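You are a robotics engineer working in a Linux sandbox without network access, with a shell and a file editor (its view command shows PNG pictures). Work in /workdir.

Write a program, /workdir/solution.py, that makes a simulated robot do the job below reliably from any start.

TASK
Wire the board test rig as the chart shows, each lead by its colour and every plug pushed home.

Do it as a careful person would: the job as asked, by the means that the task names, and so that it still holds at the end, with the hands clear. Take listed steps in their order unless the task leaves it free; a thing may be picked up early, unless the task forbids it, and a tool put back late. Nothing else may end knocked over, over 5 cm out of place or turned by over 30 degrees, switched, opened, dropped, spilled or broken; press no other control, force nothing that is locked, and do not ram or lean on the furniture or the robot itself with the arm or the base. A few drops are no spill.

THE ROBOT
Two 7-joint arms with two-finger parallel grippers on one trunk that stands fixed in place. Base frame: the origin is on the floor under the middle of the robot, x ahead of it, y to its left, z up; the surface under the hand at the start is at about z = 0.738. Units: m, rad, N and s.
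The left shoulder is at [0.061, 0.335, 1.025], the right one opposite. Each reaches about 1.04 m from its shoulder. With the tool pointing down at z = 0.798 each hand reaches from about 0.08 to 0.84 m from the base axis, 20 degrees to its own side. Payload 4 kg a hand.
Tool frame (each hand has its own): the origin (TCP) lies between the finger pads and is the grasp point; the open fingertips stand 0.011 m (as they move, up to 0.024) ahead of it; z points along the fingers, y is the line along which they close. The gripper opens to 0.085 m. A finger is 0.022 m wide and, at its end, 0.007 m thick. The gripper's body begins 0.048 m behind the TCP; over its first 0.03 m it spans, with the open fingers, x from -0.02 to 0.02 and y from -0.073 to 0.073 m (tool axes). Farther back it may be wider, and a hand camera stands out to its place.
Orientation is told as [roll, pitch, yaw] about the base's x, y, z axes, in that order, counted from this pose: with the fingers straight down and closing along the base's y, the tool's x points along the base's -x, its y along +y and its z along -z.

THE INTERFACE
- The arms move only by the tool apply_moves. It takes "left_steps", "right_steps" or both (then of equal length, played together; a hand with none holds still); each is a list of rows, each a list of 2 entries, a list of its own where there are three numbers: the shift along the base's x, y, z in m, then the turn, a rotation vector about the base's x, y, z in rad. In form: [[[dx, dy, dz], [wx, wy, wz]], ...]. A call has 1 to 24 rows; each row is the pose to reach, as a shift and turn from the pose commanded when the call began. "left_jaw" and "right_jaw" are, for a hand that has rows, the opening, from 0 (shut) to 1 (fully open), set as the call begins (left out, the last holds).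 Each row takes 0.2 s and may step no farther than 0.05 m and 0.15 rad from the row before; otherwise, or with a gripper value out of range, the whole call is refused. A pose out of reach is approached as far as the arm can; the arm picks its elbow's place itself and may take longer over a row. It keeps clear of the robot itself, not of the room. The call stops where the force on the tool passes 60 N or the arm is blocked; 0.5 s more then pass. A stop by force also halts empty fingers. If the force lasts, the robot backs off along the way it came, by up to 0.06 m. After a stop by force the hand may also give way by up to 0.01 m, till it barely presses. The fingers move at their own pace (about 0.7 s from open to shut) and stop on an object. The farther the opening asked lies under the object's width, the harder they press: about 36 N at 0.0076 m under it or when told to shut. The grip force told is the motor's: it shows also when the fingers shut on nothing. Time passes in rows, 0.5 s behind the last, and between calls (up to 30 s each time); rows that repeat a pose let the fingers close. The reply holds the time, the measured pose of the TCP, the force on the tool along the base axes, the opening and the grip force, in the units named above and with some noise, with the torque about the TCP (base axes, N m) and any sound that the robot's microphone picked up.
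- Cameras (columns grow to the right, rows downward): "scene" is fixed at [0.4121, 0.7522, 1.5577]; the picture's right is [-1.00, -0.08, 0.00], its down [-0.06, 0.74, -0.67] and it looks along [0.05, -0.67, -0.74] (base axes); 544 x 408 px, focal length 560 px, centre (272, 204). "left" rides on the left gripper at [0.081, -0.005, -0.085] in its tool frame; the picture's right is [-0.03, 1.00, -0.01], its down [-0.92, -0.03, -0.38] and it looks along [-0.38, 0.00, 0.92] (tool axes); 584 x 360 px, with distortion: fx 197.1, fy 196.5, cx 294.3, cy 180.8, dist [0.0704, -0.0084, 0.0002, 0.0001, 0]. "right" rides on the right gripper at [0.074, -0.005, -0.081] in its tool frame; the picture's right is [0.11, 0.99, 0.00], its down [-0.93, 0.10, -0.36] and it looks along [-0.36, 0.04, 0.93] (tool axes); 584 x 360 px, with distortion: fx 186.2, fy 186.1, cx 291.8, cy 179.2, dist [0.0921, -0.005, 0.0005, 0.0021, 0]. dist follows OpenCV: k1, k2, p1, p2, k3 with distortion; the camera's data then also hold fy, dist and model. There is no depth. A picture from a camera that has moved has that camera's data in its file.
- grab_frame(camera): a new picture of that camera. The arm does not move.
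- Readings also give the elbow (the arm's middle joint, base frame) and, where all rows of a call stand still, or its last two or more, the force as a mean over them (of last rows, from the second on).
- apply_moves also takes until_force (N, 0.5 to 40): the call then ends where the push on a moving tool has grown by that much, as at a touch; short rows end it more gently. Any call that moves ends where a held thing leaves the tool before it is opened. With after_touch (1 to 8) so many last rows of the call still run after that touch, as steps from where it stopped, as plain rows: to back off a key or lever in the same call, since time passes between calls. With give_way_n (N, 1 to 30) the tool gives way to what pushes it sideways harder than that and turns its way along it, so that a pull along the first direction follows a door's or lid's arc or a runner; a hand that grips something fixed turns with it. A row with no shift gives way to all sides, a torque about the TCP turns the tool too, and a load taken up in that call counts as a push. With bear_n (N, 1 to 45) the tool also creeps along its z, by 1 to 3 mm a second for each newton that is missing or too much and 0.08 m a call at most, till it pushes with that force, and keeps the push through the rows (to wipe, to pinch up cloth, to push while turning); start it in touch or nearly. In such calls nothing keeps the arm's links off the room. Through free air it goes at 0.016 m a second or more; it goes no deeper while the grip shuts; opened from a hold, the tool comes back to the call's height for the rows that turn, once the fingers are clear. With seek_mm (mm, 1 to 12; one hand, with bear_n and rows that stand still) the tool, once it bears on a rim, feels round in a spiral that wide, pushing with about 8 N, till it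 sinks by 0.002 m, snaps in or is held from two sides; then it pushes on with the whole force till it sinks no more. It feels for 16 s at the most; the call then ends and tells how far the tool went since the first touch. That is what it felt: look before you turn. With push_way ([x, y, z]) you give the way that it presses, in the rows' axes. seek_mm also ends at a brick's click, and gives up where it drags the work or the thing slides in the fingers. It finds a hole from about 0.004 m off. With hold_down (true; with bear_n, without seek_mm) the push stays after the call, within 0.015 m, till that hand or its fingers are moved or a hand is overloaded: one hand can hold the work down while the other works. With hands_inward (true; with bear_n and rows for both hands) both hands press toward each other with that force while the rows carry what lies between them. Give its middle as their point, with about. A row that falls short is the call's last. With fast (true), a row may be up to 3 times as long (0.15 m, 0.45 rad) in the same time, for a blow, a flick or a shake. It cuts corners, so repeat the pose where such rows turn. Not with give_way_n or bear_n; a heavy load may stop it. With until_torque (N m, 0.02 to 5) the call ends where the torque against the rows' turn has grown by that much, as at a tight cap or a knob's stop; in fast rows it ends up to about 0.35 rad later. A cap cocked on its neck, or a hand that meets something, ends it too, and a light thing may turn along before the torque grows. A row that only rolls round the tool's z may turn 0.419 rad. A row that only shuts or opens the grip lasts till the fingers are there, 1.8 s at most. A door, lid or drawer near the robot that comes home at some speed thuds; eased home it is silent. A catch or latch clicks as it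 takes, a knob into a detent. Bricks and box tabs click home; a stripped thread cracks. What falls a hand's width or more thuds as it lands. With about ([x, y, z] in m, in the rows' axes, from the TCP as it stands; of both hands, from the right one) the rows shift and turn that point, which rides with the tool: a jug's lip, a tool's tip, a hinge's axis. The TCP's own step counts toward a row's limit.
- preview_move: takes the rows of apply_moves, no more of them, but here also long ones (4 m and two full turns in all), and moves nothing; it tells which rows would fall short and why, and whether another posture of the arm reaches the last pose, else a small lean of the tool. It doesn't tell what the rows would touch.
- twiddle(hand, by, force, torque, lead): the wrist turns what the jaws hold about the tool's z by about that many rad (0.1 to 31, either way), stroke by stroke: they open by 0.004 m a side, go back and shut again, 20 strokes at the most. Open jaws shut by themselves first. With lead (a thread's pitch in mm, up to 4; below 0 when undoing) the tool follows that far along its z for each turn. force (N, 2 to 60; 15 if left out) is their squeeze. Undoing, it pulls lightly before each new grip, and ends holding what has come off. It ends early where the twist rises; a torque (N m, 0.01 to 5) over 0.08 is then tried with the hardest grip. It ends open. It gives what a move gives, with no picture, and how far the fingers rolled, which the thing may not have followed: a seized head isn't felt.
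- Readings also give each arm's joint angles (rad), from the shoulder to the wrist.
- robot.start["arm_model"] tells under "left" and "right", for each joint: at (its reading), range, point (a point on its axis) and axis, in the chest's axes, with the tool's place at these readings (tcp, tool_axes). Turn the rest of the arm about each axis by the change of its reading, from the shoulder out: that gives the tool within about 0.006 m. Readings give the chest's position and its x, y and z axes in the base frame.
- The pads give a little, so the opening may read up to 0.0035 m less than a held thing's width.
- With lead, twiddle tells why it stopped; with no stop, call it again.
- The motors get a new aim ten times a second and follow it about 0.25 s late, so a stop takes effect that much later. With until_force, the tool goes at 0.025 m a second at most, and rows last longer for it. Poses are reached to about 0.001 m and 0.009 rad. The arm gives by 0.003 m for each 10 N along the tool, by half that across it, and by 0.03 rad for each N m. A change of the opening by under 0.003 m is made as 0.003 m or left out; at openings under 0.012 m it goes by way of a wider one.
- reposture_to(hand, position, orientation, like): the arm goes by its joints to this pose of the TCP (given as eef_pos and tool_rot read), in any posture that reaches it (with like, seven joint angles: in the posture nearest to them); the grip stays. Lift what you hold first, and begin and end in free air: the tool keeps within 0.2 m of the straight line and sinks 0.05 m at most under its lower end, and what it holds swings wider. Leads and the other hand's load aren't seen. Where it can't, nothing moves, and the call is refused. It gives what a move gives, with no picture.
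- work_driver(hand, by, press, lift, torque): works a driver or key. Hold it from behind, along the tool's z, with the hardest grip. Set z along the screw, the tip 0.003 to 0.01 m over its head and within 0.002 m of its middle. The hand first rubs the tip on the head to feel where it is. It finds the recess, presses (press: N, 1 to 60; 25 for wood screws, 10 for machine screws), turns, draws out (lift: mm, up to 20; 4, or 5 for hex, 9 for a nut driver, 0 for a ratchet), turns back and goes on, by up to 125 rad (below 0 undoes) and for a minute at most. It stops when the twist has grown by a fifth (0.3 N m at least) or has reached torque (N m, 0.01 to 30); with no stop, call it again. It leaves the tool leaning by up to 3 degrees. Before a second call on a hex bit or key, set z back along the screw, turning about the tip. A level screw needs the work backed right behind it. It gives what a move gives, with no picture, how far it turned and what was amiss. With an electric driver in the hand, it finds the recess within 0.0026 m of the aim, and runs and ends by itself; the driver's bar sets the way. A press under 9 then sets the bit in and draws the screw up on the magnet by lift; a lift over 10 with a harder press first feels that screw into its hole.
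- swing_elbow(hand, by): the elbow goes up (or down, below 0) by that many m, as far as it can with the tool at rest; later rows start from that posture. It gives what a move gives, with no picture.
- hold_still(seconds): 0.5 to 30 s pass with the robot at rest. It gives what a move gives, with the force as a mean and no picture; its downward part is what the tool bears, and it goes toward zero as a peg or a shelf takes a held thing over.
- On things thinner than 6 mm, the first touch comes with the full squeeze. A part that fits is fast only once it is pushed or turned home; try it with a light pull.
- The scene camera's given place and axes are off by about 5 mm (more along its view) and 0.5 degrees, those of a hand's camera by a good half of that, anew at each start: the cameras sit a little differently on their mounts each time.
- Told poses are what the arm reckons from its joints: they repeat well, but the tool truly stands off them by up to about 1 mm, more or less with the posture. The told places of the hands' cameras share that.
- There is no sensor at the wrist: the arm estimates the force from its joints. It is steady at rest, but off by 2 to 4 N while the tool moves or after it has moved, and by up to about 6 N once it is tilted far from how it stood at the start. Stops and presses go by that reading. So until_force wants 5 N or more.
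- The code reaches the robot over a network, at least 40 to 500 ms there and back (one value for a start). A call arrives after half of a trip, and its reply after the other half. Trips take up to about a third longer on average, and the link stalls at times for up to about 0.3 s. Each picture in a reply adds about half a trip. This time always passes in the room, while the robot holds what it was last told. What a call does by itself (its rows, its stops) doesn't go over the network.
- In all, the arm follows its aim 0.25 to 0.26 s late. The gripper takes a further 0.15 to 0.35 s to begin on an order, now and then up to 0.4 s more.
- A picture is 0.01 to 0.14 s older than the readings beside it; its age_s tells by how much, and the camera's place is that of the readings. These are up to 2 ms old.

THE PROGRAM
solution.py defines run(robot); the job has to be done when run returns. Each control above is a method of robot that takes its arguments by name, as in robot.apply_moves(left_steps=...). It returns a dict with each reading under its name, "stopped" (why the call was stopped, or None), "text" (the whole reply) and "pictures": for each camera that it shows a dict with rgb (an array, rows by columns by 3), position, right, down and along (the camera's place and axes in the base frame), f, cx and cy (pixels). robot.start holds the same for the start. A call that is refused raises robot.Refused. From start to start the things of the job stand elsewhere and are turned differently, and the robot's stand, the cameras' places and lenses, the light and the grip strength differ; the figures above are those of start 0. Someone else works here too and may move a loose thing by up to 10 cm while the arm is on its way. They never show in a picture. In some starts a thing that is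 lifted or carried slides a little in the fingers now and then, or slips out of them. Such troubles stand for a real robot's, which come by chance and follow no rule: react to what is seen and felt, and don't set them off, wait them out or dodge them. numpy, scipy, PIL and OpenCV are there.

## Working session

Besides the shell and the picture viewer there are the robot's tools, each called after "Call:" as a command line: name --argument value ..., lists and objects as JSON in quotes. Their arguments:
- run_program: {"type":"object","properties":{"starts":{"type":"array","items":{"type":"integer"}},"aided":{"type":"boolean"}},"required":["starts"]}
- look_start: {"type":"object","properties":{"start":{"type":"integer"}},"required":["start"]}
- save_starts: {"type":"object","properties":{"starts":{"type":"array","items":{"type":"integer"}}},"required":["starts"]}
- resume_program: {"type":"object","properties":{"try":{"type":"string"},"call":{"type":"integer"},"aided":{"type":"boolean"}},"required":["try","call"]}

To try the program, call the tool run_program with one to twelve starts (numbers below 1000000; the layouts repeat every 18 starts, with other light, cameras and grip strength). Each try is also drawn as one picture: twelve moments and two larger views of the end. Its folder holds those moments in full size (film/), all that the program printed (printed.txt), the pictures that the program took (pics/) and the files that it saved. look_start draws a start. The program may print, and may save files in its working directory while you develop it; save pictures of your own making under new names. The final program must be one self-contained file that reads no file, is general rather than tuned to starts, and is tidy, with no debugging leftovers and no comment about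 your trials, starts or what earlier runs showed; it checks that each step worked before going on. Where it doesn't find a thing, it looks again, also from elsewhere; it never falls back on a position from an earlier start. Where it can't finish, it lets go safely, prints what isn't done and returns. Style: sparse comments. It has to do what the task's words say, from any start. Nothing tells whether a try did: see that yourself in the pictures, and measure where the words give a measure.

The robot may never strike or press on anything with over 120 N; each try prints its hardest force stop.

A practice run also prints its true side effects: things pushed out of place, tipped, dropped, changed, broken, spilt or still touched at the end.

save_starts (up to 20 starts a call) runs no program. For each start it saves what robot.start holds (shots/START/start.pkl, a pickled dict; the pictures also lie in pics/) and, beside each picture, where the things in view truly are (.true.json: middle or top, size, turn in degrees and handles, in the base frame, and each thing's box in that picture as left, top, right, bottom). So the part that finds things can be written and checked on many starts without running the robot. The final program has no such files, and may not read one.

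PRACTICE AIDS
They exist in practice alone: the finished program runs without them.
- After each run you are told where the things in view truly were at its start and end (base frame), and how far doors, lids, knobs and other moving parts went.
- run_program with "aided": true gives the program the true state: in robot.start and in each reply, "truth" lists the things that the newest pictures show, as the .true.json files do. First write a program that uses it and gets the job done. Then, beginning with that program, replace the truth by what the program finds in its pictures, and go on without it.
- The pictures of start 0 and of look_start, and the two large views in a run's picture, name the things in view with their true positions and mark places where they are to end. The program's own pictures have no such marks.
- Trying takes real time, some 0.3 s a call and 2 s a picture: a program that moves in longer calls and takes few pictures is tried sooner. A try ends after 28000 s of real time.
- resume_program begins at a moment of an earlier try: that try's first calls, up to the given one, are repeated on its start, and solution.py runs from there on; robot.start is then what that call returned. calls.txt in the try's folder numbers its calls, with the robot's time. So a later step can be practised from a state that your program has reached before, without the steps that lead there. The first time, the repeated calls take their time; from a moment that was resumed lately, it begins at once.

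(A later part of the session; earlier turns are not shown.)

```bash
cd /workdir && cat src/b_rig.py src/b_room.py
```

```text
from a_geom import *

# The rig in its own frame (mm): x away from the reader of its labels, y to the left.
MODULES = {
    "adapter": ((18, 100, 72, 170), (60, 60, 66)),
    "regulator": ((18, 100, -72, 60), (185, 187, 192)),
    "ammeter": ((18, 100, -170, -84), (190, 165, 55)),
    "flasher": ((-100, -6, 104, 170), (70, 100, 170)),
    "jig": ((-100, -6, -72, 92), (75, 125, 110)),
    "voltmeter": ((-100, -6, -170, -84), (200, 105, 70)),
}
RED, BLACK, GREY, WHITE = (185, 55, 55), (45, 45, 48), (135, 138, 150), (230, 230, 235)
# Socket: place, module, ring colour, ring radius.
SOCKETS = {
    "DC OUT": ((48, 122), "adapter", GREY, 7.1),
    "DC IN": ((42, 38), "regulator", GREY, 7.1),
    "REGULATOR +": ((42, -6), "regulator", RED, 7.1),
    "REGULATOR -": ((42, -50), "regulator", BLACK, 7.1),
    "AMMETER IN": ((42, -107), "ammeter", RED, 7.1),
    "AMMETER OUT": ((42, -149), "ammeter", RED, 7.1),
    "FLASHER USB": ((-60, 138), "flasher", WHITE, 9.4),
    "JIG USB": ((-78, 68), "jig", WHITE, 7.1),
    "BAT -": ((-38, -6), "jig", BLACK, 7.1),
    "BAT +": ((-38, -50), "jig", RED, 7.1),
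    "TEST -": ((-80, -6), "jig", BLACK, 7.1),
    "TEST +": ((-80, -50), "jig", RED, 7.1),
    "VOLTMETER -": ((-80, -107), "voltmeter", BLACK, 7.1),
    "VOLTMETER +": ((-80, -149), "voltmeter", RED, 7.1),
}
RIG_HEIGHT = 0.050
NOMINAL_TABLE = 0.738


class Rig(Frame):
    """The rig's frame lies in the middle of its modules' tops."""

    def __init__(self, x, y, z, yaw):
        super().__init__(x, y, z, yaw)
        self.top, self.table = z, z - RIG_HEIGHT

    def socket(self, name):
        return self.world([*np.divide(SOCKETS[name][0], 1000), 0])


def plane_grid(centre, half_x, half_y, step, yaw=0.0):
    u = np.arange(-round(half_x / step), round(half_x / step) + 1) * step
    v = np.arange(-round(half_y / step), round(half_y / step) + 1) * step
    grid = np.stack(np.broadcast_arrays(u[:, None], v[None], 0.0), -1)
    return grid @ rot_z(yaw).T + centre


def log_colour(rgb):
    """Log brightness and two log colour differences."""
    r, g, b = np.moveaxis(np.log(np.asarray(rgb, np.float32) + 12), -1, 0)
    return np.stack([(r + g + b) / 3, r - g, (r + g) / 2 - b], -1)


def spot_rig(view):
    """Coarse pose of the rig from the colours of its modules, with a score up to 1."""
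    step, z = 0.005, NOMINAL_TABLE + RIG_HEIGHT
    want = log_colour([colour for _, colour in MODULES.values()])
    want -= want.mean(0)
    best = (0.0, None)
    for yaw in np.radians(np.arange(-75, 76, 2.0)):
        grid = plane_grid(np.array([0.5, 0, z]), 0.36, 0.5, step, yaw)
        rgb, seen = view.sample(grid)
        image = log_colour(rgb)
        means, spread, inside = [], 0, 1
        for (x0, x1, y0, y1), _ in MODULES.values():
            size = (int((y1 - y0) / 1000 / step) | 1, int((x1 - x0) / 1000 / step) | 1)
            shift = (-round((x0 + x1) / 2000 / step), -round((y0 + y1) / 2000 / step))
            mean = cv2.blur(image, size)
            means.append(np.roll(mean, shift, (0, 1)))
            spread = spread + np.roll((cv2.blur(image ** 2, size) - mean ** 2).sum(-1), shift, (0, 1))
            inside = inside * np.roll(seen, shift, (0, 1))
        means = np.array(means) - np.mean(means, 0)
        energy = ((means ** 2).sum((0, 3)) + spread + 0.02) * (want ** 2).sum()
        score = inside * np.einsum("mijc,mc->ij", means, want) / np.sqrt(energy)
        at = np.unravel_index(score.argmax(), score.shape)
        if score[at] > best[0]:
            best = (score[at], Rig(*grid[at], yaw))
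    return best


def peak(score):
    """Place of a map's highest value, finer than its cells, and that value."""
    i, j = np.unravel_index(score.argmax(), score.shape)
    if not (0 < i < score.shape[0] - 1 and 0 < j < score.shape[1] - 1):
        return np.array([i, j], float), -1.0
    fine = [0.5 * (a - c) / min(a - 2 * b + c, -1e-9) for a, b, c in (score[i - 1:i + 2, j], score[i, j - 1:j + 2])]
    return np.array([i, j]) + fine, score[i, j]


def find_ring(view, rig, name, reach):
    """Where a socket's ring shows in the plane of the tops, and how well it matches."""
    _, module, colour, radius = SOCKETS[name]
    step = 0.0003
    half = round((radius + 3.2) / 1000 / step)
    size = half * step + reach
    grid = plane_grid(rig.socket(name), size, size, step)
    rgb, seen = view.sample(grid)
    if seen.mean() < 0.8:
        return rig.socket(name), -1.0
    image = rgb.astype(np.float32) @ unit(np.subtract(colour, MODULES[module][1])).astype(np.float32)
    off = np.abs(np.hypot(*np.mgrid[-half:half + 1, -half:half + 1]) * step * 1000 - radius)
    ring = np.exp(-0.5 * (off / 1.3) ** 2).astype(np.float32)
    score = cv2.matchTemplate(image, ring, cv2.TM_CCOEFF_NORMED, mask=(off < 2.8).astype(np.float32))
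    at, value = peak(np.nan_to_num(score, nan=0, posinf=0, neginf=0))
    return grid[half, half] + [*(at * step), 0], value


def find_rings(view, rig, reach):
    """Pixels of the sockets that show clearly."""
    found = {}
    for name in SOCKETS:
        point, score = find_ring(view, rig, name, reach)
        if score > 0.6:
            found[name] = view.project(point)
    return found


def corrected(view, mount):
    """The view with its camera shifted and turned on its mount, in the camera's own axes."""
    other = object.__new__(View)
    other.__dict__.update(view.__dict__, pos=view.pos + view.axes @ mount[:3], axes=view.axes @ rot(mount[3:]))
    return other


def adjust(rig, shots):
    """Fits the rig's pose and both cameras' mounts to the rings in (hand, view, rings) shots."""
    def unpack(x):
        return Rig(*x[:4]), dict(zip(HANDS, x[4:16].reshape(2, 6))), x[16:].reshape(-1, 6)

    def residuals(x):
        fit, mounts, play = unpack(x)
        out = [(x[4:16].reshape(2, 6) / [0.004, 0.004, 0.005, 0.006, 0.006, 0.006]).ravel() * 0.3,
               (play / [0.0004, 0.0004, 0.0004, 0.001, 0.001, 0.001]).ravel() * 0.3]
        for (hand, view, rings), extra in zip(shots, play):
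            points = np.array([fit.socket(name) for name in rings])
            out.append((corrected(view, mounts[hand] + extra).project(points) - list(rings.values())).ravel())
        return np.concatenate(out)

    start = np.concatenate([rig.centre, [rig.yaw], np.zeros(12 + 6 * len(shots))])
    return unpack(least_squares(residuals, start, loss="soft_l1", f_scale=0.5, x_scale=0.001).x)


def agreement(image, seen, pattern, known):
    """Correlation of a colour pattern with a picture at every shift, over what both show, and how many cells that is."""
    def slide(a, b):
        return cv2.matchTemplate((a * seen).astype(np.float32), (b * known).astype(np.float32), cv2.TM_CCORR)

    count = np.maximum(slide(1, 1), 1)
    product, own, wanted = 0, slide((image ** 2).sum(-1), 1), slide(1, (pattern ** 2).sum(-1))
    for a, b in zip(cv2.split(image), cv2.split(pattern)):
        sum_a, sum_b = slide(a, 1), slide(1, b)
        product, own, wanted = product + slide(a, b) - sum_a * sum_b / count, own - sum_a ** 2 / count, wanted - sum_b ** 2 / count
    return product / np.sqrt((np.abs(own) + 0.002 * count) * (np.abs(wanted) + 0.002 * count)), count


class RigTop:
    """A picture of the empty rig from above, to tell later where it stands and which sockets show."""

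    def __init__(self, views, rig):
        grid = plane_grid(0, 0.1, 0.17, 0.001)
        x, y, _ = grid.transpose(2, 0, 1) * 1000
        faces = np.any([(x0 < x) & (x < x1) & (y0 < y) & (y < y1) for (x0, x1, y0, y1), _ in MODULES.values()], 0)
        self.image, weights = np.zeros(grid.shape, np.float32), np.zeros(x.shape)
        for view in views:
            image, seen = self.flat(view, rig.world(grid))
            if (seen & faces & (weights > 0)).any():
                image -= np.median((image - self.image)[seen & faces & (weights > 0)], 0)
            weight = seen * faces * ((view.pos[2] - rig.top) / ((rig.world(grid) - view.pos) ** 2).sum(-1)) ** 6
            weights += weight
            self.image += (image - self.image) * (weight / np.maximum(weights, 1e-9))[..., None]
        self.known = weights > 0

    @staticmethod
    def flat(view, points):
        rgb, seen = view.sample(points)
        return log_colour(rgb) - np.float32([4.8, 0, 0]), seen & view.past_fingers(points - view.pos)

    def match(self, view, rig, cell, reach, turns):
        """The best score, and the pose that has it, within so many cells (mm each) and these turns (degrees)."""
        pattern, best = cv2.blur(self.image, (cell, cell))[::cell, ::cell], (0.0, rig)
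        for yaw in rig.yaw + np.radians(turns):
            points = plane_grid(rig.centre, 0.1 + reach * cell / 1000, 0.17 + reach * cell / 1000, cell / 1000, yaw)
            score, count = agreement(*self.flat(view, points), pattern, self.known[::cell, ::cell])
            at, value = peak(score * np.minimum(count * cell ** 2 / 9000, 1))
            if value > best[0]:
                best = value, Rig(*rig.centre + rot_z(yaw) @ [*(at - reach) * cell / 1000, 0], yaw)
        return best

    def locate(self, view, rig):
        """The rig's pose in a picture, or None."""
        near, far = [self.match(view, start, 1, 7, np.arange(-2, 2.1, 0.5))
                     for start in (rig, self.match(view, rig, 5, 30, np.arange(-39, 40, 3))[1])]
        score, rig = far if far[0] > near[0] + 0.02 else near
        return rig if score > 0.62 else None

    def bareness(self, view, rig, name):
        """How much a socket looks as it did when empty, up to 1."""
        x, y = np.add(SOCKETS[name][0], (100, 170))
        around = np.s_[x - 9:x + 10, y - 9:y + 10]
        score, count = agreement(*self.flat(view, plane_grid(rig.socket(name), 0.012, 0.012, 0.001, rig.yaw)),
                                 self.image[around], self.known[around] & (np.hypot(*np.mgrid[-9:10, -9:10]) < 9.5))
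        return (score * (count > 250)).max()
from b_rig import *

BENCH_DEPTH, BENCH_WIDTH = 0.79, 1.24
CHART_WIDTH, CHART_HEIGHT, CHART_DEPTH, CHART_LEAN = 0.42, 0.265, 0.195, np.radians(30)
# The chart draws the rig: scale, and the place of the rig's middle, up its face and to the left.
CHART_SCALE, CHART_MIDDLE = np.array([1.107, 1.075]), np.array([0.142, 0.0])
INKS = {"red": (190, 55, 55), "black": (45, 48, 55), "yellow": (210, 190, 55), "green": (55, 145, 85), "blue": (55, 90, 185)}
BANANA_SOCKETS = [name for name, socket in SOCKETS.items() if socket[2] in (RED, BLACK)]
MODULE_BOX = np.array([[-0.1, -0.17, -RIG_HEIGHT], [0.1, 0.17, 0]])
BOARD_BOX = np.array([[-0.11, -0.18, -RIG_HEIGHT], [0.11, 0.18, 0.012 - RIG_HEIGHT]])


def hits_box(frame, box, origin, rays, margin):
    origin, rays = frame.local(origin), rays @ frame.axes + 1e-9
    near, far = (box[0] - margin - origin) / rays, (box[1] + margin - origin) / rays
    return np.minimum(near, far).max(-1).clip(0) < np.maximum(near, far).min(-1)


def past_rig(view, rig, rays):
    return ~hits_box(rig, MODULE_BOX, view.pos, rays, 0.003) & ~hits_box(rig, BOARD_BOX, view.pos, rays, 0.003)


def wood_colour(view, rig):
    """The log colour of the bench beside the rig, if the picture shows enough of it."""
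    rays = view.all_rays()
    x, y, _ = np.abs(rig.local(view.on_plane(rays, rig.table))).transpose(2, 0, 1)
    beside = view.past_fingers(rays) & past_rig(view, rig, rays) & (x < 0.14) & (y > 0.2) & (y < 0.4)
    return log_colour(np.median(view.rgb[beside], 0)) if beside.sum() > 500 else None


def pale_tint(views, rig):
    """The log colour of the regulator's top against the wood."""
    top, tints = plane_grid(rig.world([0.059, -0.006, 0]), 0.035, 0.06, 0.004), []
    for view in views:
        (rgb, seen), wood = view.sample(top), wood_colour(view, rig)
        seen &= view.past_fingers(top - view.pos)
        if seen.mean() > 0.5 and wood is not None:
            tints.append(log_colour(np.percentile(rgb[seen], 70, axis=0)) - wood)
    if not tints:
        raise Trouble("the bench doesn't show beside the rig")
    return np.median(tints, 0)


def find_bench(views, rig):
    """The frame at the bench's near right corner, from the edges of its top."""
    step, best, images = 0.006, (0.0, None), []
    depth, width = round(BENCH_DEPTH / step), round(BENCH_WIDTH / step)
    for view in views:
        rays, wood = view.all_rays(), wood_colour(view, rig)
        if wood is not None:
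            clear = view.past_fingers(rays) & past_rig(view, rig, rays)
            images.append((view, np.where(clear[..., None], log_colour(cv2.blur(view.rgb, (3, 3))) - wood, np.nan)))
    for yaw in np.radians(np.arange(-30, 31, 1.0)):
        grid = plane_grid(rig.world([0, 0, -RIG_HEIGHT]) + 0.125 * rot_z(yaw)[:, 0], 0.54, 0.85, step, yaw)
        edges = np.zeros((2, 2) + grid.shape[:2], np.float32)
        looks = np.ones((2, 1) + grid.shape[:2], np.float32)
        for view, image in images:
            colour, seen = view.sample(grid, image)
            wooden = np.exp(-(colour ** 2) @ np.float32([2, 20, 20]))
            for axis in (0, 1):
                jump = np.sqrt((np.roll(colour, 1, axis) - np.roll(colour, -1, axis)) ** 2 @ np.float32([1, 4, 4]))
                looks[axis] += seen & np.isfinite(jump)
                for end, inward in enumerate((-3, 3)):
                    edges[axis, end] += np.nan_to_num(np.clip(jump - 0.06, 0, 0.2) * seen * np.roll(wooden, inward, axis))
        edges /= looks
        rows, columns = edges[0].cumsum(2), edges[1].cumsum(1)
        rows, columns = rows[:, :, width:] - rows[:, :, :-width], columns[:, depth:] - columns[:, :-depth]
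        score = rows[0, :-depth] + 0.5 * rows[1, depth:] + columns[0, :, :-width] + columns[1, :, width:]
        at = np.unravel_index(score.argmax(), score.shape)
        if score[at] > best[0]:
            best = (score[at], Frame(*grid[at], yaw))
    return best[1]


def chart_dots():
    """Where the chart marks the banana sockets, in the frame at the middle of its foot."""
    up, left = (np.array([SOCKETS[name][0] for name in BANANA_SOCKETS]) / 1000 * CHART_SCALE + CHART_MIDDLE).T
    return np.column_stack([up * np.sin(CHART_LEAN), left, up * np.cos(CHART_LEAN)])


def find_chart(views, rig, bench):
    """The chart's frame, from the pattern of its dots."""
    images = []
    for view in views:
        paper = np.log(view.rgb.min(-1) + np.float32(12))
        blobs = cv2.GaussianBlur(paper, (0, 0), 6) - cv2.GaussianBlur(paper, (0, 0), 2)
        images.append(np.clip(blobs, 0, 0.4) * view.past_fingers(view.all_rays()))

    def score(places, yaw):
        points = places.reshape(-1, 1, 3) + chart_dots() @ rot_z(yaw).T
        return np.sqrt(sum(np.multiply(*view.sample(points, image)) for view, image in zip(views, images))).mean(1)

    places = plane_grid(rig.world([0, 0, -RIG_HEIGHT]) + 0.22 * bench.axes[:, 0], 0.14, 0.25, 0.005, bench.yaw).reshape(-1, 3)
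    yaws = bench.yaw + np.radians(np.arange(-30, 31, 2.0))
    scores = np.array([score(places, yaw) for yaw in yaws])
    turn, at = np.unravel_index(scores.argmax(), scores.shape)
    start = np.array([*places[at, :2], yaws[turn]])
    x, y, yaw = minimize(lambda p: -score(np.array([*p[:2], rig.table]), p[2])[0], start, method="Nelder-Mead", options={
        "initial_simplex": start + np.vstack([np.zeros(3), np.diag([0.003, 0.003, 0.02])])}).x
    return Frame(x, y, rig.table, yaw)


def read_chart(views, chart):
    """The two sockets of each lead, or None where the chart can't be made out."""
    dots = chart.world(chart_dots())
    ring = np.array([[np.sin(CHART_LEAN) * np.sin(a), np.cos(a), np.cos(CHART_LEAN) * np.sin(a)]
                     for a in np.linspace(0, 2 * np.pi, 16, endpoint=False)]) @ chart.axes.T
    total, count = 0, 0
    for view in views:
        ink, paper = [view.sample(dots[:, None] + radius * ring) for radius in (0.003, 0.013)]
        seen = paper[1].all(1) & view.past_fingers(dots[:, None] + 0.013 * ring - view.pos).all(1)
        total += seen[:, None] * (log_colour(ink[0].mean(1)) - log_colour(np.percentile(paper[0], 70, axis=1)))
        count += seen[:, None]
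    if not np.all(count):
        return None
    inks = np.repeat(log_colour(list(INKS.values())) - log_colour([195] * 3), 2, 0)
    tints = total / np.maximum(np.linalg.norm(total, axis=1, keepdims=True), 0.4 * count)
    likeness = tints @ inks.T / np.linalg.norm(inks, axis=1)
    order = linear_sum_assignment(-likeness.T)[1]
    if likeness[order, range(len(order))].min() < 0.8:
        return None
    wiring = {colour: [BANANA_SOCKETS[i] for i in pair] for colour, pair in zip(INKS, order.reshape(-1, 2))}
    return {**wiring, "grey": ["DC OUT", "DC IN"], "white": ["FLASHER USB", "JIG USB"]}
```

```bash
cd /workdir && cat src/e_plugs.py | head -120 && cat exp/spy.py && grep -n "def push_home" -B32 -A28 old/src_w7a/g_hands.py
```

```text
from d_motion import *

# Lengths of body and pin, width and height as it lies, and the pin's width (m).
Kind = namedtuple("Kind", "name body pin width height pin_width")
BANANA = Kind("banana", 0.026, 0.017, 0.0096, 0.0096, 0.004)
BARREL = Kind("barrel", 0.026, 0.010, 0.0100, 0.0100, 0.0055)
USB_KINDS = [Kind("wide", 0.024, 0.009, 0.016, 0.0085, 0.012), Kind("wide", 0.024, 0.009, 0.0085, 0.016, 0.0045),
             Kind("slim", 0.022, 0.0065, 0.012, 0.0065, 0.0083), Kind("slim", 0.022, 0.0065, 0.0065, 0.012, 0.0025)]
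CORD = Kind("cord", 0.0, 0.0, 0.0034, 0.0034, 0.0)
# The leads' log colours against the bench's wood; the pale ones against the regulator's top.
TINTS = {"green": (-0.2, -0.7, -0.2), "blue": (-0.15, -0.37, -0.84), "black": (-0.6, -0.08, -0.22),
         "red": (-0.15, 0.65, 0.1), "yellow": (0.03, 0.02, 0.6)}
PALE_TINTS = {"white": (0.09, 0.03, 0.04), "grey": (-0.21, 0.0, -0.02)}
TINT_WEIGHTS = np.float32([1, 3, 2])

# The middle of the body, the direction of the pin, and how well it matched.
Plug = namedtuple("Plug", "colour kind centre axis score")


def kinds_of(colour):
    return {"grey": [BARREL], "white": USB_KINDS}.get(colour, [BANANA])


def look_alikes(colour):
    return list(PALE_TINTS) if colour in PALE_TINTS else [colour]


def crosswise(kind):
    """The same plug, turned a quarter round its pin."""
    return USB_KINDS[USB_KINDS.index(kind) ^ 1] if kind in USB_KINDS else kind


def disc(radius):
    return cv2.getStructuringElement(cv2.MORPH_ELLIPSE, (2 * radius + 1, 2 * radius + 1))


class Ground:
    """What a picture shows of the bench's top, as contrast against the bare wood."""

    def __init__(self, view, room):
        self.view, self.table, rig, rays = view, room.rig.table, room.rig, view.all_rays()
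        tints = {**TINTS, **{colour: room.pale + tint for colour, tint in PALE_TINTS.items()}}
        self.tints = {colour: tint * TINT_WEIGHTS for colour, tint in tints.items()}
        points = view.on_plane(rays, rig.table)
        chart = np.array([[0, -CHART_WIDTH / 2, 0], [CHART_DEPTH, CHART_WIDTH / 2, 0.02]])
        self.valid = (view.past_fingers(rays) & past_rig(view, rig, rays) & (room.on_bench(points) > 0.004)
                      & ~hits_box(room.chart, chart, view.pos, rays, 0.01) & (np.linalg.norm(points - view.pos, axis=-1) < 0.5))
        colour = log_colour(view.rgb)
        smooth = cv2.blur(colour, (3, 3))
        wood = np.median(smooth[self.valid], 0) if self.valid.any() else 0
        coloured = self.valid & (np.linalg.norm((smooth - wood) * [0, 3, 2], axis=-1) > 0.6)
        radius = round(0.016 * view.f[0] / (view.pos[2] - rig.table))
        self.valid &= cv2.dilate(cv2.erode(coloured.astype(np.uint8), disc(radius)), disc(2 * radius)) == 0
        for weights, limit, size in (((0.4, 3, 2), 0.55, 41), (TINT_WEIGHTS, 0.33, 21)):
            odd = ~self.valid | (np.linalg.norm((smooth - wood) * np.float32(weights), axis=-1) > limit)
            bare = (1 - cv2.dilate(odd.astype(np.float32), disc(2)))[..., None]
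            wood = (spread(smooth * bare, size) + 0.01 * wood) / (spread(bare, size)[..., None] + 0.01)
        self.contrast = (colour - wood) * TINT_WEIGHTS * self.valid[..., None]

    def sample(self, points):
        contrast, seen = self.view.sample(points, self.contrast)
        seen &= self.view.sample(points, self.valid.astype(np.float32))[0] > 0.99
        return contrast * seen[..., None], seen


def spread(image, size):
    return cv2.blur(cv2.blur(image, (size, size)), (size, size))


def share_of(contrast, tint):
    """How much of each pixel has this tint."""
    tint = np.float32(tint)
    size = np.linalg.norm(tint)
    part = contrast @ tint / size ** 2
    stray = np.linalg.norm(contrast - part[..., None] * tint, axis=-1) / (0.25 + 0.45 * size * part.clip(0, 1))
    return (part.clip(0, 1.5) * np.exp(-stray ** 4)).astype(np.float32)


def outline(kind, along, across, slant=(0.0, 0.0)):
    """A plug's picture and the weight of each place in it, seen at a slant along and across it."""
    def ramp(x):
        return np.clip(0.5 + x / 0.002, 0, 1)

    boxy = kind.width != kind.height
    half = kind.width / 2 if not boxy else (kind.width * np.cos(slant[1]) + kind.height * abs(np.sin(slant[1]))) / 2
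    across = np.abs(across)
    bulge = kind.height / 2 * abs(np.tan(slant[0])) * (1 if boxy else np.sqrt(np.clip(1 - (across / half) ** 2, 0, 1)))
    behind, ahead = -along - kind.body / 2, along - kind.body / 2
    body = ramp(half - across) * ramp(bulge - np.maximum(ahead, behind))
    tail = (along < 0) * ramp(0.0017 + 0.0012 * ramp(0.008 - behind) - across)
    pin = (along > 0) * ramp(kind.pin - ahead) * ramp(kind.pin_width / 2 - across)
    weight = (across < half + 0.003) & (behind < 0.013) & (ahead < kind.pin + 0.004)
    weight &= (across < 0.006) | (np.maximum(behind, ahead) < 0.006)
    return np.maximum.reduce([body, tail, 0.2 * pin]).astype(np.float32), weight.astype(np.float32)


def likeness(image, shape, weight):
    """Correlation of a picture with a shape at every place; faint patterns count for little."""
    weight = weight / weight.sum()
    shape = shape - (shape * weight).sum()
    mean, square = cv2.filter2D(image, -1, weight), cv2.filter2D(image ** 2, -1, weight)
    return cv2.filter2D(image, -1, shape * weight) / np.sqrt((square - mean ** 2 + 0.01) * (shape ** 2 * weight).sum())


def heading(axis):
    return np.arctan2(axis[1], axis[0])


def spot_plugs(ground, colour):
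    """Rough places of this colour's plugs in one picture."""
    step, found = 0.0015, []
    grid = plane_grid(np.array([*ground.view.pos[:2], ground.table + 0.005]), 0.36, 0.36, step)
    share = share_of(ground.sample(grid)[0], ground.tints[colour])
    thick = cv2.GaussianBlur(cv2.erode(share, disc(1)), (0, 0), 2.5) - cv2.blur(share, (21, 21))
    peaks = np.argwhere((thick == cv2.dilate(thick, disc(4))) & (thick > 0.13))
    offsets = np.mgrid[-24:25, -24:25].transpose(1, 2, 0) * step
    turns_tried = np.radians(np.arange(0, 360, 10.0))
    shapes = [(kind, turn, outline(kind, *(offsets @ rot_z(turn)[:2, :2]).transpose(2, 0, 1)))
              for kind in kinds_of(colour)[:3] for turn in turns_tried if len(peaks)]
    for i, j in sorted(peaks, key=lambda at: -thick[tuple(at)])[:5]:
import pickle,time,traceback,sys
np.set_printoptions(precision=4,suppress=True,linewidth=200)
LOG=[]; VIEWS=[]; CALLS=[]; STACK=[]; CTX={}; BRIEF=[]
_print=print
def log(*a): LOG.append('%d %.0fs '%(len(CALLS),CTX.get('clock',0))+' '.join(str(x) for x in a))
def print(*a):
    log('PRINT',*a); BRIEF.append('%d '%len(CALLS)+' '.join(str(x) for x in a).replace('Setback with the ','')[:110])
class Spy:
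    def __init__(s,robot): s.r=robot; s.Refused=robot.Refused; s.start=robot.start
    def __getattr__(s,name):
        def f(**kw):
            if CTX.get('clock',0)>TIME_LIMIT: raise SystemError('time')
            r=getattr(s.r,name)(**kw); CALLS.append((name,kw,{k:v for k,v in r.items() if k not in('pictures','text')},STACK[-1:]))
            if 'clock' in r:
                CTX['clock']=r['clock']; h='left' if 'left_steps' in kw or kw.get('hand')=='left' else 'right'
                F=np.array(r[h+'_wrist_force'])
                extra=[l[:150] for l in r['text'].split('\n') if not l.startswith(('left_','right_','left joints','right joints','chest','clock','hardest','stops so'))]
                if extra or np.linalg.norm(F)>7 or kw.get(h+'_jaw')==0 or 'bear_n' in kw: log(' ',STACK[-1:],h,np.array(r[h+'_eef_pos']),'F',F,'w',r[h+'_width'],{k:v for k,v in kw.items() if k in('seek_mm','bear_n')} or '',*extra)
            elif 'heard' in r['text']: log('  frame:',r['text'])
            return r
        return f
def brief(a):
    if isinstance(a,Plug): return '%s/%s%.0f %s hd%.0f s%.2f'%(a.colour,a.kind.name,a.kind.width*1000,a.centre.round(4),np.degrees(heading(a.axis)),a.score)
    if isinstance(a,np.ndarray) and a.size<7: return a.round(4)
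    if isinstance(a,float): return round(a,4)
    return a if isinstance(a,(str,bool)) else ''
def traced(owner,name):
    f=getattr(owner,name)
    def g(s,*a,**k):
        log(' '*len(STACK)+name,*map(brief,a)); STACK.append(name); CTX[owner.__name__]=s
        try: return f(s,*a,**k)
        finally:
            if name in SNAP: STACK.append('after_'+name); CTX['Body'].look('scene'); STACK.pop()
            STACK.pop()
    setattr(owner,name,g)
SNAP=('finish_lead','begin_lead','lay_aside','free_lead'); TIME_LIMIT=1800
for o,names in ((Job,'begin_lead finish_lead take take_cord lay_aside clear_hands check_rig look_around'),(Hands,'pick lay_out hand_over insert push_home put_down unplug free_lead pull leave_plug')):
    for n in names.split():
        if hasattr(o,n): traced(o,n)
_look=Body.look
def look(s,camera):
    CTX['Body']=s; v=_look(s,camera); d=dict(v.__dict__); d['rgb']=cv2.imencode('.png',v.rgb)[1]
    hold=CTX['Hands'].hold if 'Hands' in CTX else None
    VIEWS.append(dict(d,n=len(CALLS),camera=camera,tag=(STACK or ['survey'])[-1],hold=hold and (hold.hand,tuple(hold.kind),*hold[2:]),poses={h:s.pose(h) for h in HANDS},colour=getattr(CTX.get('Job'),'colour',None),filled=dict(s.room.filled) if s.room else {},rig=s.room and (*s.room.rig.centre,s.room.rig.yaw))); return v
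Body.look=look
_grip=Body.grip
def grip(s,hand,opening):
    if STACK[-1:]==['hand_over'] and opening==0: STACK.append('hov_at'); s.look(hand); STACK.pop()
    _grip(s,hand,opening)
Body.grip=grip
_fr=Room.follow_rig
def fr(s,view):
    old=s.rig; r=_fr(s,view)
    log('  rig',r and ((r.centre-old.centre)[:2]*1000).round(1),r and round(np.degrees(r.yaw-old.yaw),1),'MOVED'*(s.rig is not old),{n:round(float(s.rig_top.bareness(view,r or old,n)),2) for n in SOCKETS} if STACK[-1]=='check_rig' else '')
    return r
Room.follow_rig=fr
_run=run
def run(robot):
    t=time.time()
    try: _run(Spy(robot))
    except Exception: log(traceback.format_exc()); BRIEF.append(traceback.format_exc().strip().split("\n")[-1])
    room=CTX['Body'].room
    pickle.dump(dict(views=VIEWS,calls=CALLS,mounts=CTX['Body'].mounts,room=[(*f.centre,f.yaw) for f in (room.rig,room.bench,room.chart)]),open('spy.pkl','wb'))
    open('log.txt','w').write('\n'.join(LOG)+'\n')
    _print('\n'.join(BRIEF[-1:]),'\n%d setbacks, %.0f s sim, %.0f s real'%(len(BRIEF),CTX['clock'],time.time()-t))
258-        try:
259-            self.check_hold(holds[plan.index])
260-        except Trouble:
261-            body.grip(taker, 0.044)
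262-            body.travel(taker, behind, aside, step=0.02)
263-            raise
264-        body.grip(giver, 0.03)
265-        self.hold = holds[plan.index]
266-        body.move(giver, withdrawn(body.aims[giver]), step=0.025)
267-        self.check_hold(self.hold)
268-        park(body, giver, max(plan.path, key=lambda aim: SIDES[giver] * aim[1])[:3])
269-
270-    def insert(self, socket, slack):
271-        body, hold, rig = self.body, self.hold, None
272-        hand = hold.hand
273-        for _ in range(3):
274-            if rig is not self.room.rig:
275-                rig = self.room.rig
276-                costs, paths = zip(*self.deliveries(hold, body.aims[hand][3], socket, slack))
277-                *path, home = paths[body.choose(hand, paths, np.array(costs))]
278-                body.travel(hand, *path, raised(home, hold.kind.pin + 0.03))
279-                view = body.look(hand)
280-                ring, score = find_ring(view, self.room.follow_rig(view) or rig, socket, 0.006)
281-        if score > 0.6:
282-            home = shifted(home, ring - rig.socket(socket))
283-        body.travel(hand, raised(home, hold.kind.pin + 0.004), step=0.01)
284-        if not self.push_home(home):
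285-            body.shift(hand, (hold.kind.pin + 0.01) * UP, step=0.004)
286-            body.resync(hand)
287-            raise Trouble("the plug didn't go into " + socket)
288-        self.seated[socket] = hold, home[3]
289-
290:    def push_home(self, home):
291-        """Feels for the socket and pushes; tells whether the plug snapped in."""
292-        body, hand = self.body, self.hold.hand
293-        snaps = body.heard.count("snap")
294-        for options in ({"bear_n": 28, "seek_mm": 4}, {"bear_n": 45, "give_way_n": 2}, {"bear_n": 45, "seek_mm": 7}):
295-            body.move(hand, *[body.aims[hand]] * 4, push_way=[0, 0, -1], **options)
296-            body.unload(hand)
297-            if body.heard.count("snap") > snaps or body.aims[hand][2] < home[2] - 0.006:
298-                break
299-        return body.heard.count("snap") > snaps
300-
301-    def unplug(self, socket):
302-        """Pulls a plug out again and lifts its lead clear."""
303-        body, (hold, yaw), goal = self.body, self.seated[socket], self.room.rig.socket(socket)
304-        hand, yaws = hold.hand, self.socket_yaws(hold.kind, yaw)
305-        paths = [[aim_at(goal + height * UP, hold.nose, turn, hold.lean + tilt)
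306-                  for height, tilt in ((0.1, 0), (0, 0), (0.035, 0), (HANG - 0.05, 0.5))] for turn in yaws]
307-        park(body, other(hand), goal)
308-        _, home, out, high = body.start_best(body.plan(hand, paths, np.abs(yaws - yaw)), jaw=hold.kind.width + 0.012).path
309-        body.travel(hand, home, until_force=15)
310-        body.grip(hand, 0)
311-        self.check_hold(hold)
312-        self.hold = hold
313-        body.travel(hand, out, step=0.003)
314-        self.check_hold(hold)
315-        del self.room.filled[socket]
316-        body.heard = ""
317-        if not self.pull(high):
318-            raise Trouble("the lead is caught")
```

```bash
cd /workdir && cat ed.py ev.py ph.py lg.sh mm.sh; sed -n 1,200p mock.py | head -150
```

```text
def sub(f,a,b,n=1):
    f=f if '/' in f or f.endswith('.py') else __import__('glob').glob('/workdir/src/'+f+'_*.py')[0]
    t=open(f).read(); assert t.count(a)>=1 and (n==0 or t.count(a)==1),(f,a,t.count(a)); open(f,'w').write(t.replace(a,b))
def fn(f,name,new):
    """replace a def (any indent) by new text"""
    import re
    f=__import__('glob').glob('/workdir/src/'+f+'_*.py')[0]; t=open(f).read()
    m=re.search(r'^( *)def '+name+r'\(.*\n(?:\1 +.*\n|\n)*',t,flags=re.M); assert m,name
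    old=m.group(0); tail=old[len(old.rstrip('\n')):]
    open(f,'w').write(t[:m.start()]+(new.strip('\n')+tail if new else '')+t[m.end():])
# ev.py runglob : compact event list
import sys,glob,re
SH=[("doesn't hold it","badhold"),("came down on","landed"),("second plug doesn't","NO2"),("isn't where it seemed","refit"),("finds no clear way on","noway"),("held thing left","DROP"),("no arm can get","noarm"),("didn't go into","NOSEAT"),("no plug lies","NO1"),("no place to pass","nopass")]
for r in sorted(glob.glob('runs/'+sys.argv[1]+'/log.txt')):
    out=[];last=''
    for l in open(r):
        m=re.match(r'(\d+) \d+s +(\S+)(.*)',l)
        if not m: continue
        n,w,rest=m.groups()
        if w=='PRINT':
            s=[b for a,b in SH if a in rest]; c=re.search(r'the (\w+) lead',rest)
            e='%s/%s@%s'%(c.group(1)[:3]+c.group(1)[-1] if c else '',s[0] if s else rest[-70:],last)
        elif w.startswith('['):
            e=' '.join(k for k in ('snap','pop','thud') if re.search('heard:.*'+k,rest))
            if e=='snap': e='+'+sock if len(sys.argv)>2 else ''
            for a,b in (('leant','LEANT'),('blocked','BLOCKED'),('out of reach','reach')):
                if a in rest: e+=b+'@'+w[2:-2]
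            if 'leave_plug' in w and 'stopped' in rest: e+='caught'
            if not e: continue
        elif w=='rig':
            if 'MOVED' not in rest and 'None' not in rest: continue
            e='rig'+rest.split('{')[0].replace('MOVED','').strip()
        elif w=='Traceback': e='TRACEBACK'
        else:
            last=w
            if w=='insert': sock=rest.split('[')[0].strip().replace(' ','')
            if w not in('unplug','take_cord','free_lead'): continue
            e=w
        if out and out[-1][1]==e: out[-1][2]+=1
        else: out.append([n,e,1])
    print(r[5:-8]+':',' '.join('%s:%s%s'%(n,e,'*%d'%k if k>1 else '') for n,e,k in out),'\n')
# ph.py RUNGLOB [all]: push_home outcomes
import sys,glob,re,pickle,numpy as np
tot=ok1=0
for d in sorted(glob.glob('runs/'+sys.argv[1])):
    try: L=open(d+'/log.txt').read().split('\n')
    except: continue
    groups=[]
    for l in L:
        m=re.match(r'(\d+) \S+\s+insert (.*?) \[',l)
        if m: groups.append([d[-2:]+'/'+m.group(1)+' '+m.group(2)]); continue
        m=re.match(r'(\d+) \S+\s+push_home \[(.*?)\]',l)
        if m: home=np.array(m.group(2).split(),float); groups[-1].append('\n    %s p%.2f:'%(m.group(1),home[4])); continue
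        m=re.match(r"(\d+) \S+\s+\['push_home'\] (\w+) \[(.*?)\] F \[(.*?)\] w (\S+) (\{.*?\})(.*)",l)
        if m:
            p=(np.array(m.group(3).split(),float)-home[:3])*1000; F=np.array(m.group(4).split(),float); k=eval(m.group(6))
            c,s=np.cos(home[3]),np.sin(home[3]); p[:2]=[c*p[0]+s*p[1],-s*p[0]+c*p[1]]; F[:2]=[c*F[0]+s*F[1],-s*F[0]+c*F[1]]
            groups[-1].append('%s%d(%.1f %.1f %.1f F%.0f,%.0f,%.0f w%.0f%s)'%('S' if 'seek_mm' in k else 'B',k['bear_n'],*p,*F,float(m.group(5))*1000,' SNAP' if 'snap' in m.group(7) else ''))
    for g in groups:
        s=' '.join(g); tot+=1; good=s.count('\n')==1 and 'SNAP' in s; ok1+=good
        if not good or len(sys.argv)>2: print(s)
print(ok1,'of',tot,'at first go')
# lg.sh run start n1 n2 [width]
awk -v a=$3 -v b=$4 '$1>=a && $1<=b' runs/$1_start$2/log.txt | sed "s/  */ /g; s/\['\([a-z_]*\)'\]/\1/; s/\[ /[/g; s/stopped in row/stop/; s/(.* hand)//" | cut -c1-${5:-170}
(timeout 560 python3 md.py $1 0 1 2 3 4 5 6 7 8 > tmp/m1.txt 2>&1 & timeout 560 python3 md.py $1 9 10 11 12 13 14 15 16 17 > tmp/m2.txt 2>&1; wait); cat tmp/m1.txt tmp/m2.txt | sed 's/array//g; s/Setback with the//; s/  */ /g' | grep -v "^ *$" | awk "!s[\$0]++" | cut -c1-250 | head -24
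import os; os.environ['OMP_NUM_THREADS']=os.environ['OPENBLAS_NUM_THREADS']='1'
from dev import *
import f_survey,g_hands,h_job,traceback
VERB=0
ROOMS=pickle.load(open('rooms.pkl','rb'))
WIRING={'grey':['DC OUT','DC IN'],'red':['REGULATOR +','AMMETER IN'],'black':['REGULATOR -','BAT -'],'yellow':['AMMETER OUT','BAT +'],'green':['TEST -','VOLTMETER -'],'blue':['TEST +','VOLTMETER +'],'white':['FLASHER USB','JIG USB']}
def things(s):
    T=[]
    for k in (s%18,s%18+18):
        for f in glob.glob(f'/workdir/shots/{k}/pics/*.true.json'):
            d=json.load(open(f)); T+=d['things'] if isinstance(d,dict) else d
    return T
class Mock:
    class Refused(Exception): pass
    def __init__(s,k):
        s.start=start(k)[0]; s.b=Body(None,s.start); s.q={h:s.b.joints(h) for h in HANDS}; s.told=dict(s.b.told); s.w={h:0.085 for h in HANDS}; s.t=0; s.rep=0; s.gw=0.0096; s.n=0; s.where=[]
    def reply(s,text=''):
        r={'stopped':None,'text':text,'clock':s.t}; s.n+=1
        for h in HANDS:
            P,_,R=s.b.arms[h].forward(s.q[h][None]); r[h+'_eef_pos']=P[0,7]; r[h+'_elbow']=P[0,3]; r[h+'_tool_rot']=Rotation.from_matrix(R[0]@DOWN).as_euler('xyz'); r[h+'_joint angles']=s.q[h]; r[h+'_width']=s.w[h]; r[h+'_wrist_force']=[0,0,0]
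        return r
    def apply_moves(s,**k):
        text=''
        for h in HANDS:
            if h+'_jaw' in k: s.w[h]=k[h+'_jaw']*0.085 or (s.gw2 if s.w[other(h)]==s.gw else s.gw); s.t+=0.5
            p0,R0=s.told[h]; last=np.zeros(3),np.eye(3)
            for d,w in k.get(h+'_steps',[]):
                assert np.linalg.norm(d-last[0])<0.05 and np.linalg.norm(rotvec(rot(w)@last[1].T))<0.15; last=np.array(d),rot(w)
                s.told[h]=p0+d,rot(w)@R0; q,ok=s.b.arms[h].settle(s.q[h][None],*s.told[h],6); s.t+=0.2
                if not ok[0] or s.b.arms[h].slack(q)[0]<-0.01: text='out of reach'; s.told[h]=[x[0] for x in s.b.arms[h].forward(s.q[h][None])[::2]]; s.told[h][0]=s.told[h][0][7]; break
                s.q[h]=q[0]
        s.t+=0.8; r=s.reply(text)
        if k.get('bear_n',0)>20: r['heard']='snap'; s.t+=5
        return r
    def reposture_to(s,hand,position,like,orientation):
        s.told[hand]=np.array(position),Rotation.from_euler('xyz',orientation).as_matrix()@DOWN
        s.where.append((s.n,[f.name for f in traceback.extract_stack() if f.name not in ('go','start_best','take_up','reposture_to','look_at','look_down')][-1],hand[0]))
        s.t+=np.abs(s.q[hand]-like).max()/0.33+1; s.rep+=1; s.q[hand]=s.b.arms[hand].settle(np.array([like]),*s.told[hand])[0][0]; return s.reply()
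    def grab_frame(s,camera): s.t+=0.5; return s.start
def trial(k,seed=0):
    rng=np.random.default_rng(k+100*seed); m=Mock(k); rig,bench=ROOMS[k]; T=things(k)
    ch=[t for t in T if 'chart' in t['name']]
    chart=Frame(*bench.world([0.41,bench.local(rig.centre)[1],0])[:2],rig.table,bench.yaw+rng.uniform(-.2,.2))
    f_survey.spot_rig=lambda v:(1,rig); f_survey.settle_rig=lambda r,v:(rig,{h:np.zeros(6) for h in HANDS},[]); f_survey.RigTop=lambda *a:type('T',(),{'bareness':lambda *a:0})(); Room.follow_rig=lambda s,v:s.rig; f_survey.pale_tint=lambda *a:0; f_survey.find_bench=lambda *a:bench; f_survey.find_chart=lambda *a:chart; f_survey.read_chart=lambda *a:WIRING
    room=Room(rig,bench,chart); P={}
    for c in ORDER:
        L=[t for t in T if t['name'].startswith(c) and 'lead' in t['name']]; P[c]=[]
        for t in truth(k):
            if t['name'].startswith(c) and L: P[c].append(Plug(c,kinds_of(c)[:2][-1],at_height(t['centre'],rig.table+0.005),unit(at_height(np.subtract(t['centre'],L[0]['centre']),0)),0.9))
        while not P[c]:
            p=rig.world([rng.uniform(-.15,.2),rng.uniform(.25,.48)*(1 if c in('grey','red','yellow') else -1),-0.045])
            if room.on_bench(p)>0.12 and room.distance(p+0.1*UP)>0.09 and p[0]<0.72: P[c].append(Plug(c,kinds_of(c)[rng.integers(len(kinds_of(c)[:2]))],p,rot_z(rng.uniform(0,6.3))[:,0],0.9))
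    body=Body(m,m.start); J=[]
    def fp(g,colours):
        j=J[0]
        if j.colour and len(j.free_sockets(j.colour))==1:
            kd=[x for x in kinds_of(j.colour) if x.name!={'FLASHER USB':'slim','JIG USB':'wide'}.get(j.free_sockets(j.colour)[0])]
            return [Plug(j.colour,kd[rng.integers(len(kd))],at_height(j.loose_ends[j.colour],rig.table+0.005),rot_z(rng.normal()*0.7)@unit(at_height(j.loose_ends[j.colour]-rig.centre,0)),0.9)]
        return [p for c in colours for p in P[c]]
    def rf(g,p,*a): m.gw=p.kind.width; m.gw2=p.kind.height; return p
    h_job.Ground=lambda *a:None; h_job.find_plugs=fp; h_job.refit=rf; h_job.finger_room=lambda g,p:(float(room.from_board(p.centre)<0.03)*.05,0.024); h_job.clutter=lambda g,G,c:(cv2.resize(rng.uniform(0,1,(8,14)),G.shape[1::-1])*0.04>rng.uniform(0,1,G.shape[:2]),np.zeros(G.shape[:2],bool)); g_hands.find_ring=lambda v,r,n,reach:(r.socket(n),1)
    t0=time.time()
    h_job.find_cords=lambda *a:[]
    def att(self,step):
        try: step()
        except Trouble as e:
            tb=traceback.extract_tb(sys.exc_info()[2]); print('\n  ',k,self.colour,e,[f'{f.name}' for f in tb[1:]],np.round(list(body.aims.values()),2).tolist() if VERB else '')
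            if step.__name__ in('begin_lead','finish_lead') and 'forced' not in str(e):
                self.hands.hold=None; self.room.filled[self.free_sockets(self.colour)[0]]=self.colour
                if self.free_sockets(self.colour): self.room.filled[self.free_sockets(self.colour)[0]]=self.colour
            return False
        return True
    Job.attempt=att
    try:
        w=f_survey.survey(body); ts=m.t; J.append(Job(body,w)); J[0].work()
        print(k,'%.0fs r%d;'%(m.t,m.rep),flush=True,end=' ')
    except Trouble as e:
        tb=traceback.extract_tb(sys.exc_info()[2]); print(k,'FAIL',e,[f'{f.name}:{f.lineno}' for f in tb[1:]],np.round(list(body.aims.values()),2).tolist(),flush=True)
if __name__=='__main__':
    for k in sys.argv[2:]: trial(int(k),int(sys.argv[1]))
def why(b,hand,q,rival=None):
    arm=b.arms[hand]; P,_,R=arm.forward(q[None]); C=spheres(P,R)[0]; g=b.room.distance(C)-ARM_RADII
    O=spheres(*b.arms[other(hand)].forward(b.joints(other(hand))[None])[::2])[0]; ap=np.linalg.norm(C[:,None]-O,axis=-1)-ARM_RADII-ARM_RADII[:,None]
    sl=np.minimum(q-arm.limits[:,0],arm.limits[:,1]-q)
    return 'room%d'%g.argmin() if g.min()<0 else 'j%d'%sl.argmin() if sl.min()<0 else 'other%d-%d'%np.unravel_index(ap.argmin(),ap.shape) if ap.min()<0.015 and rival is not False else None
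```

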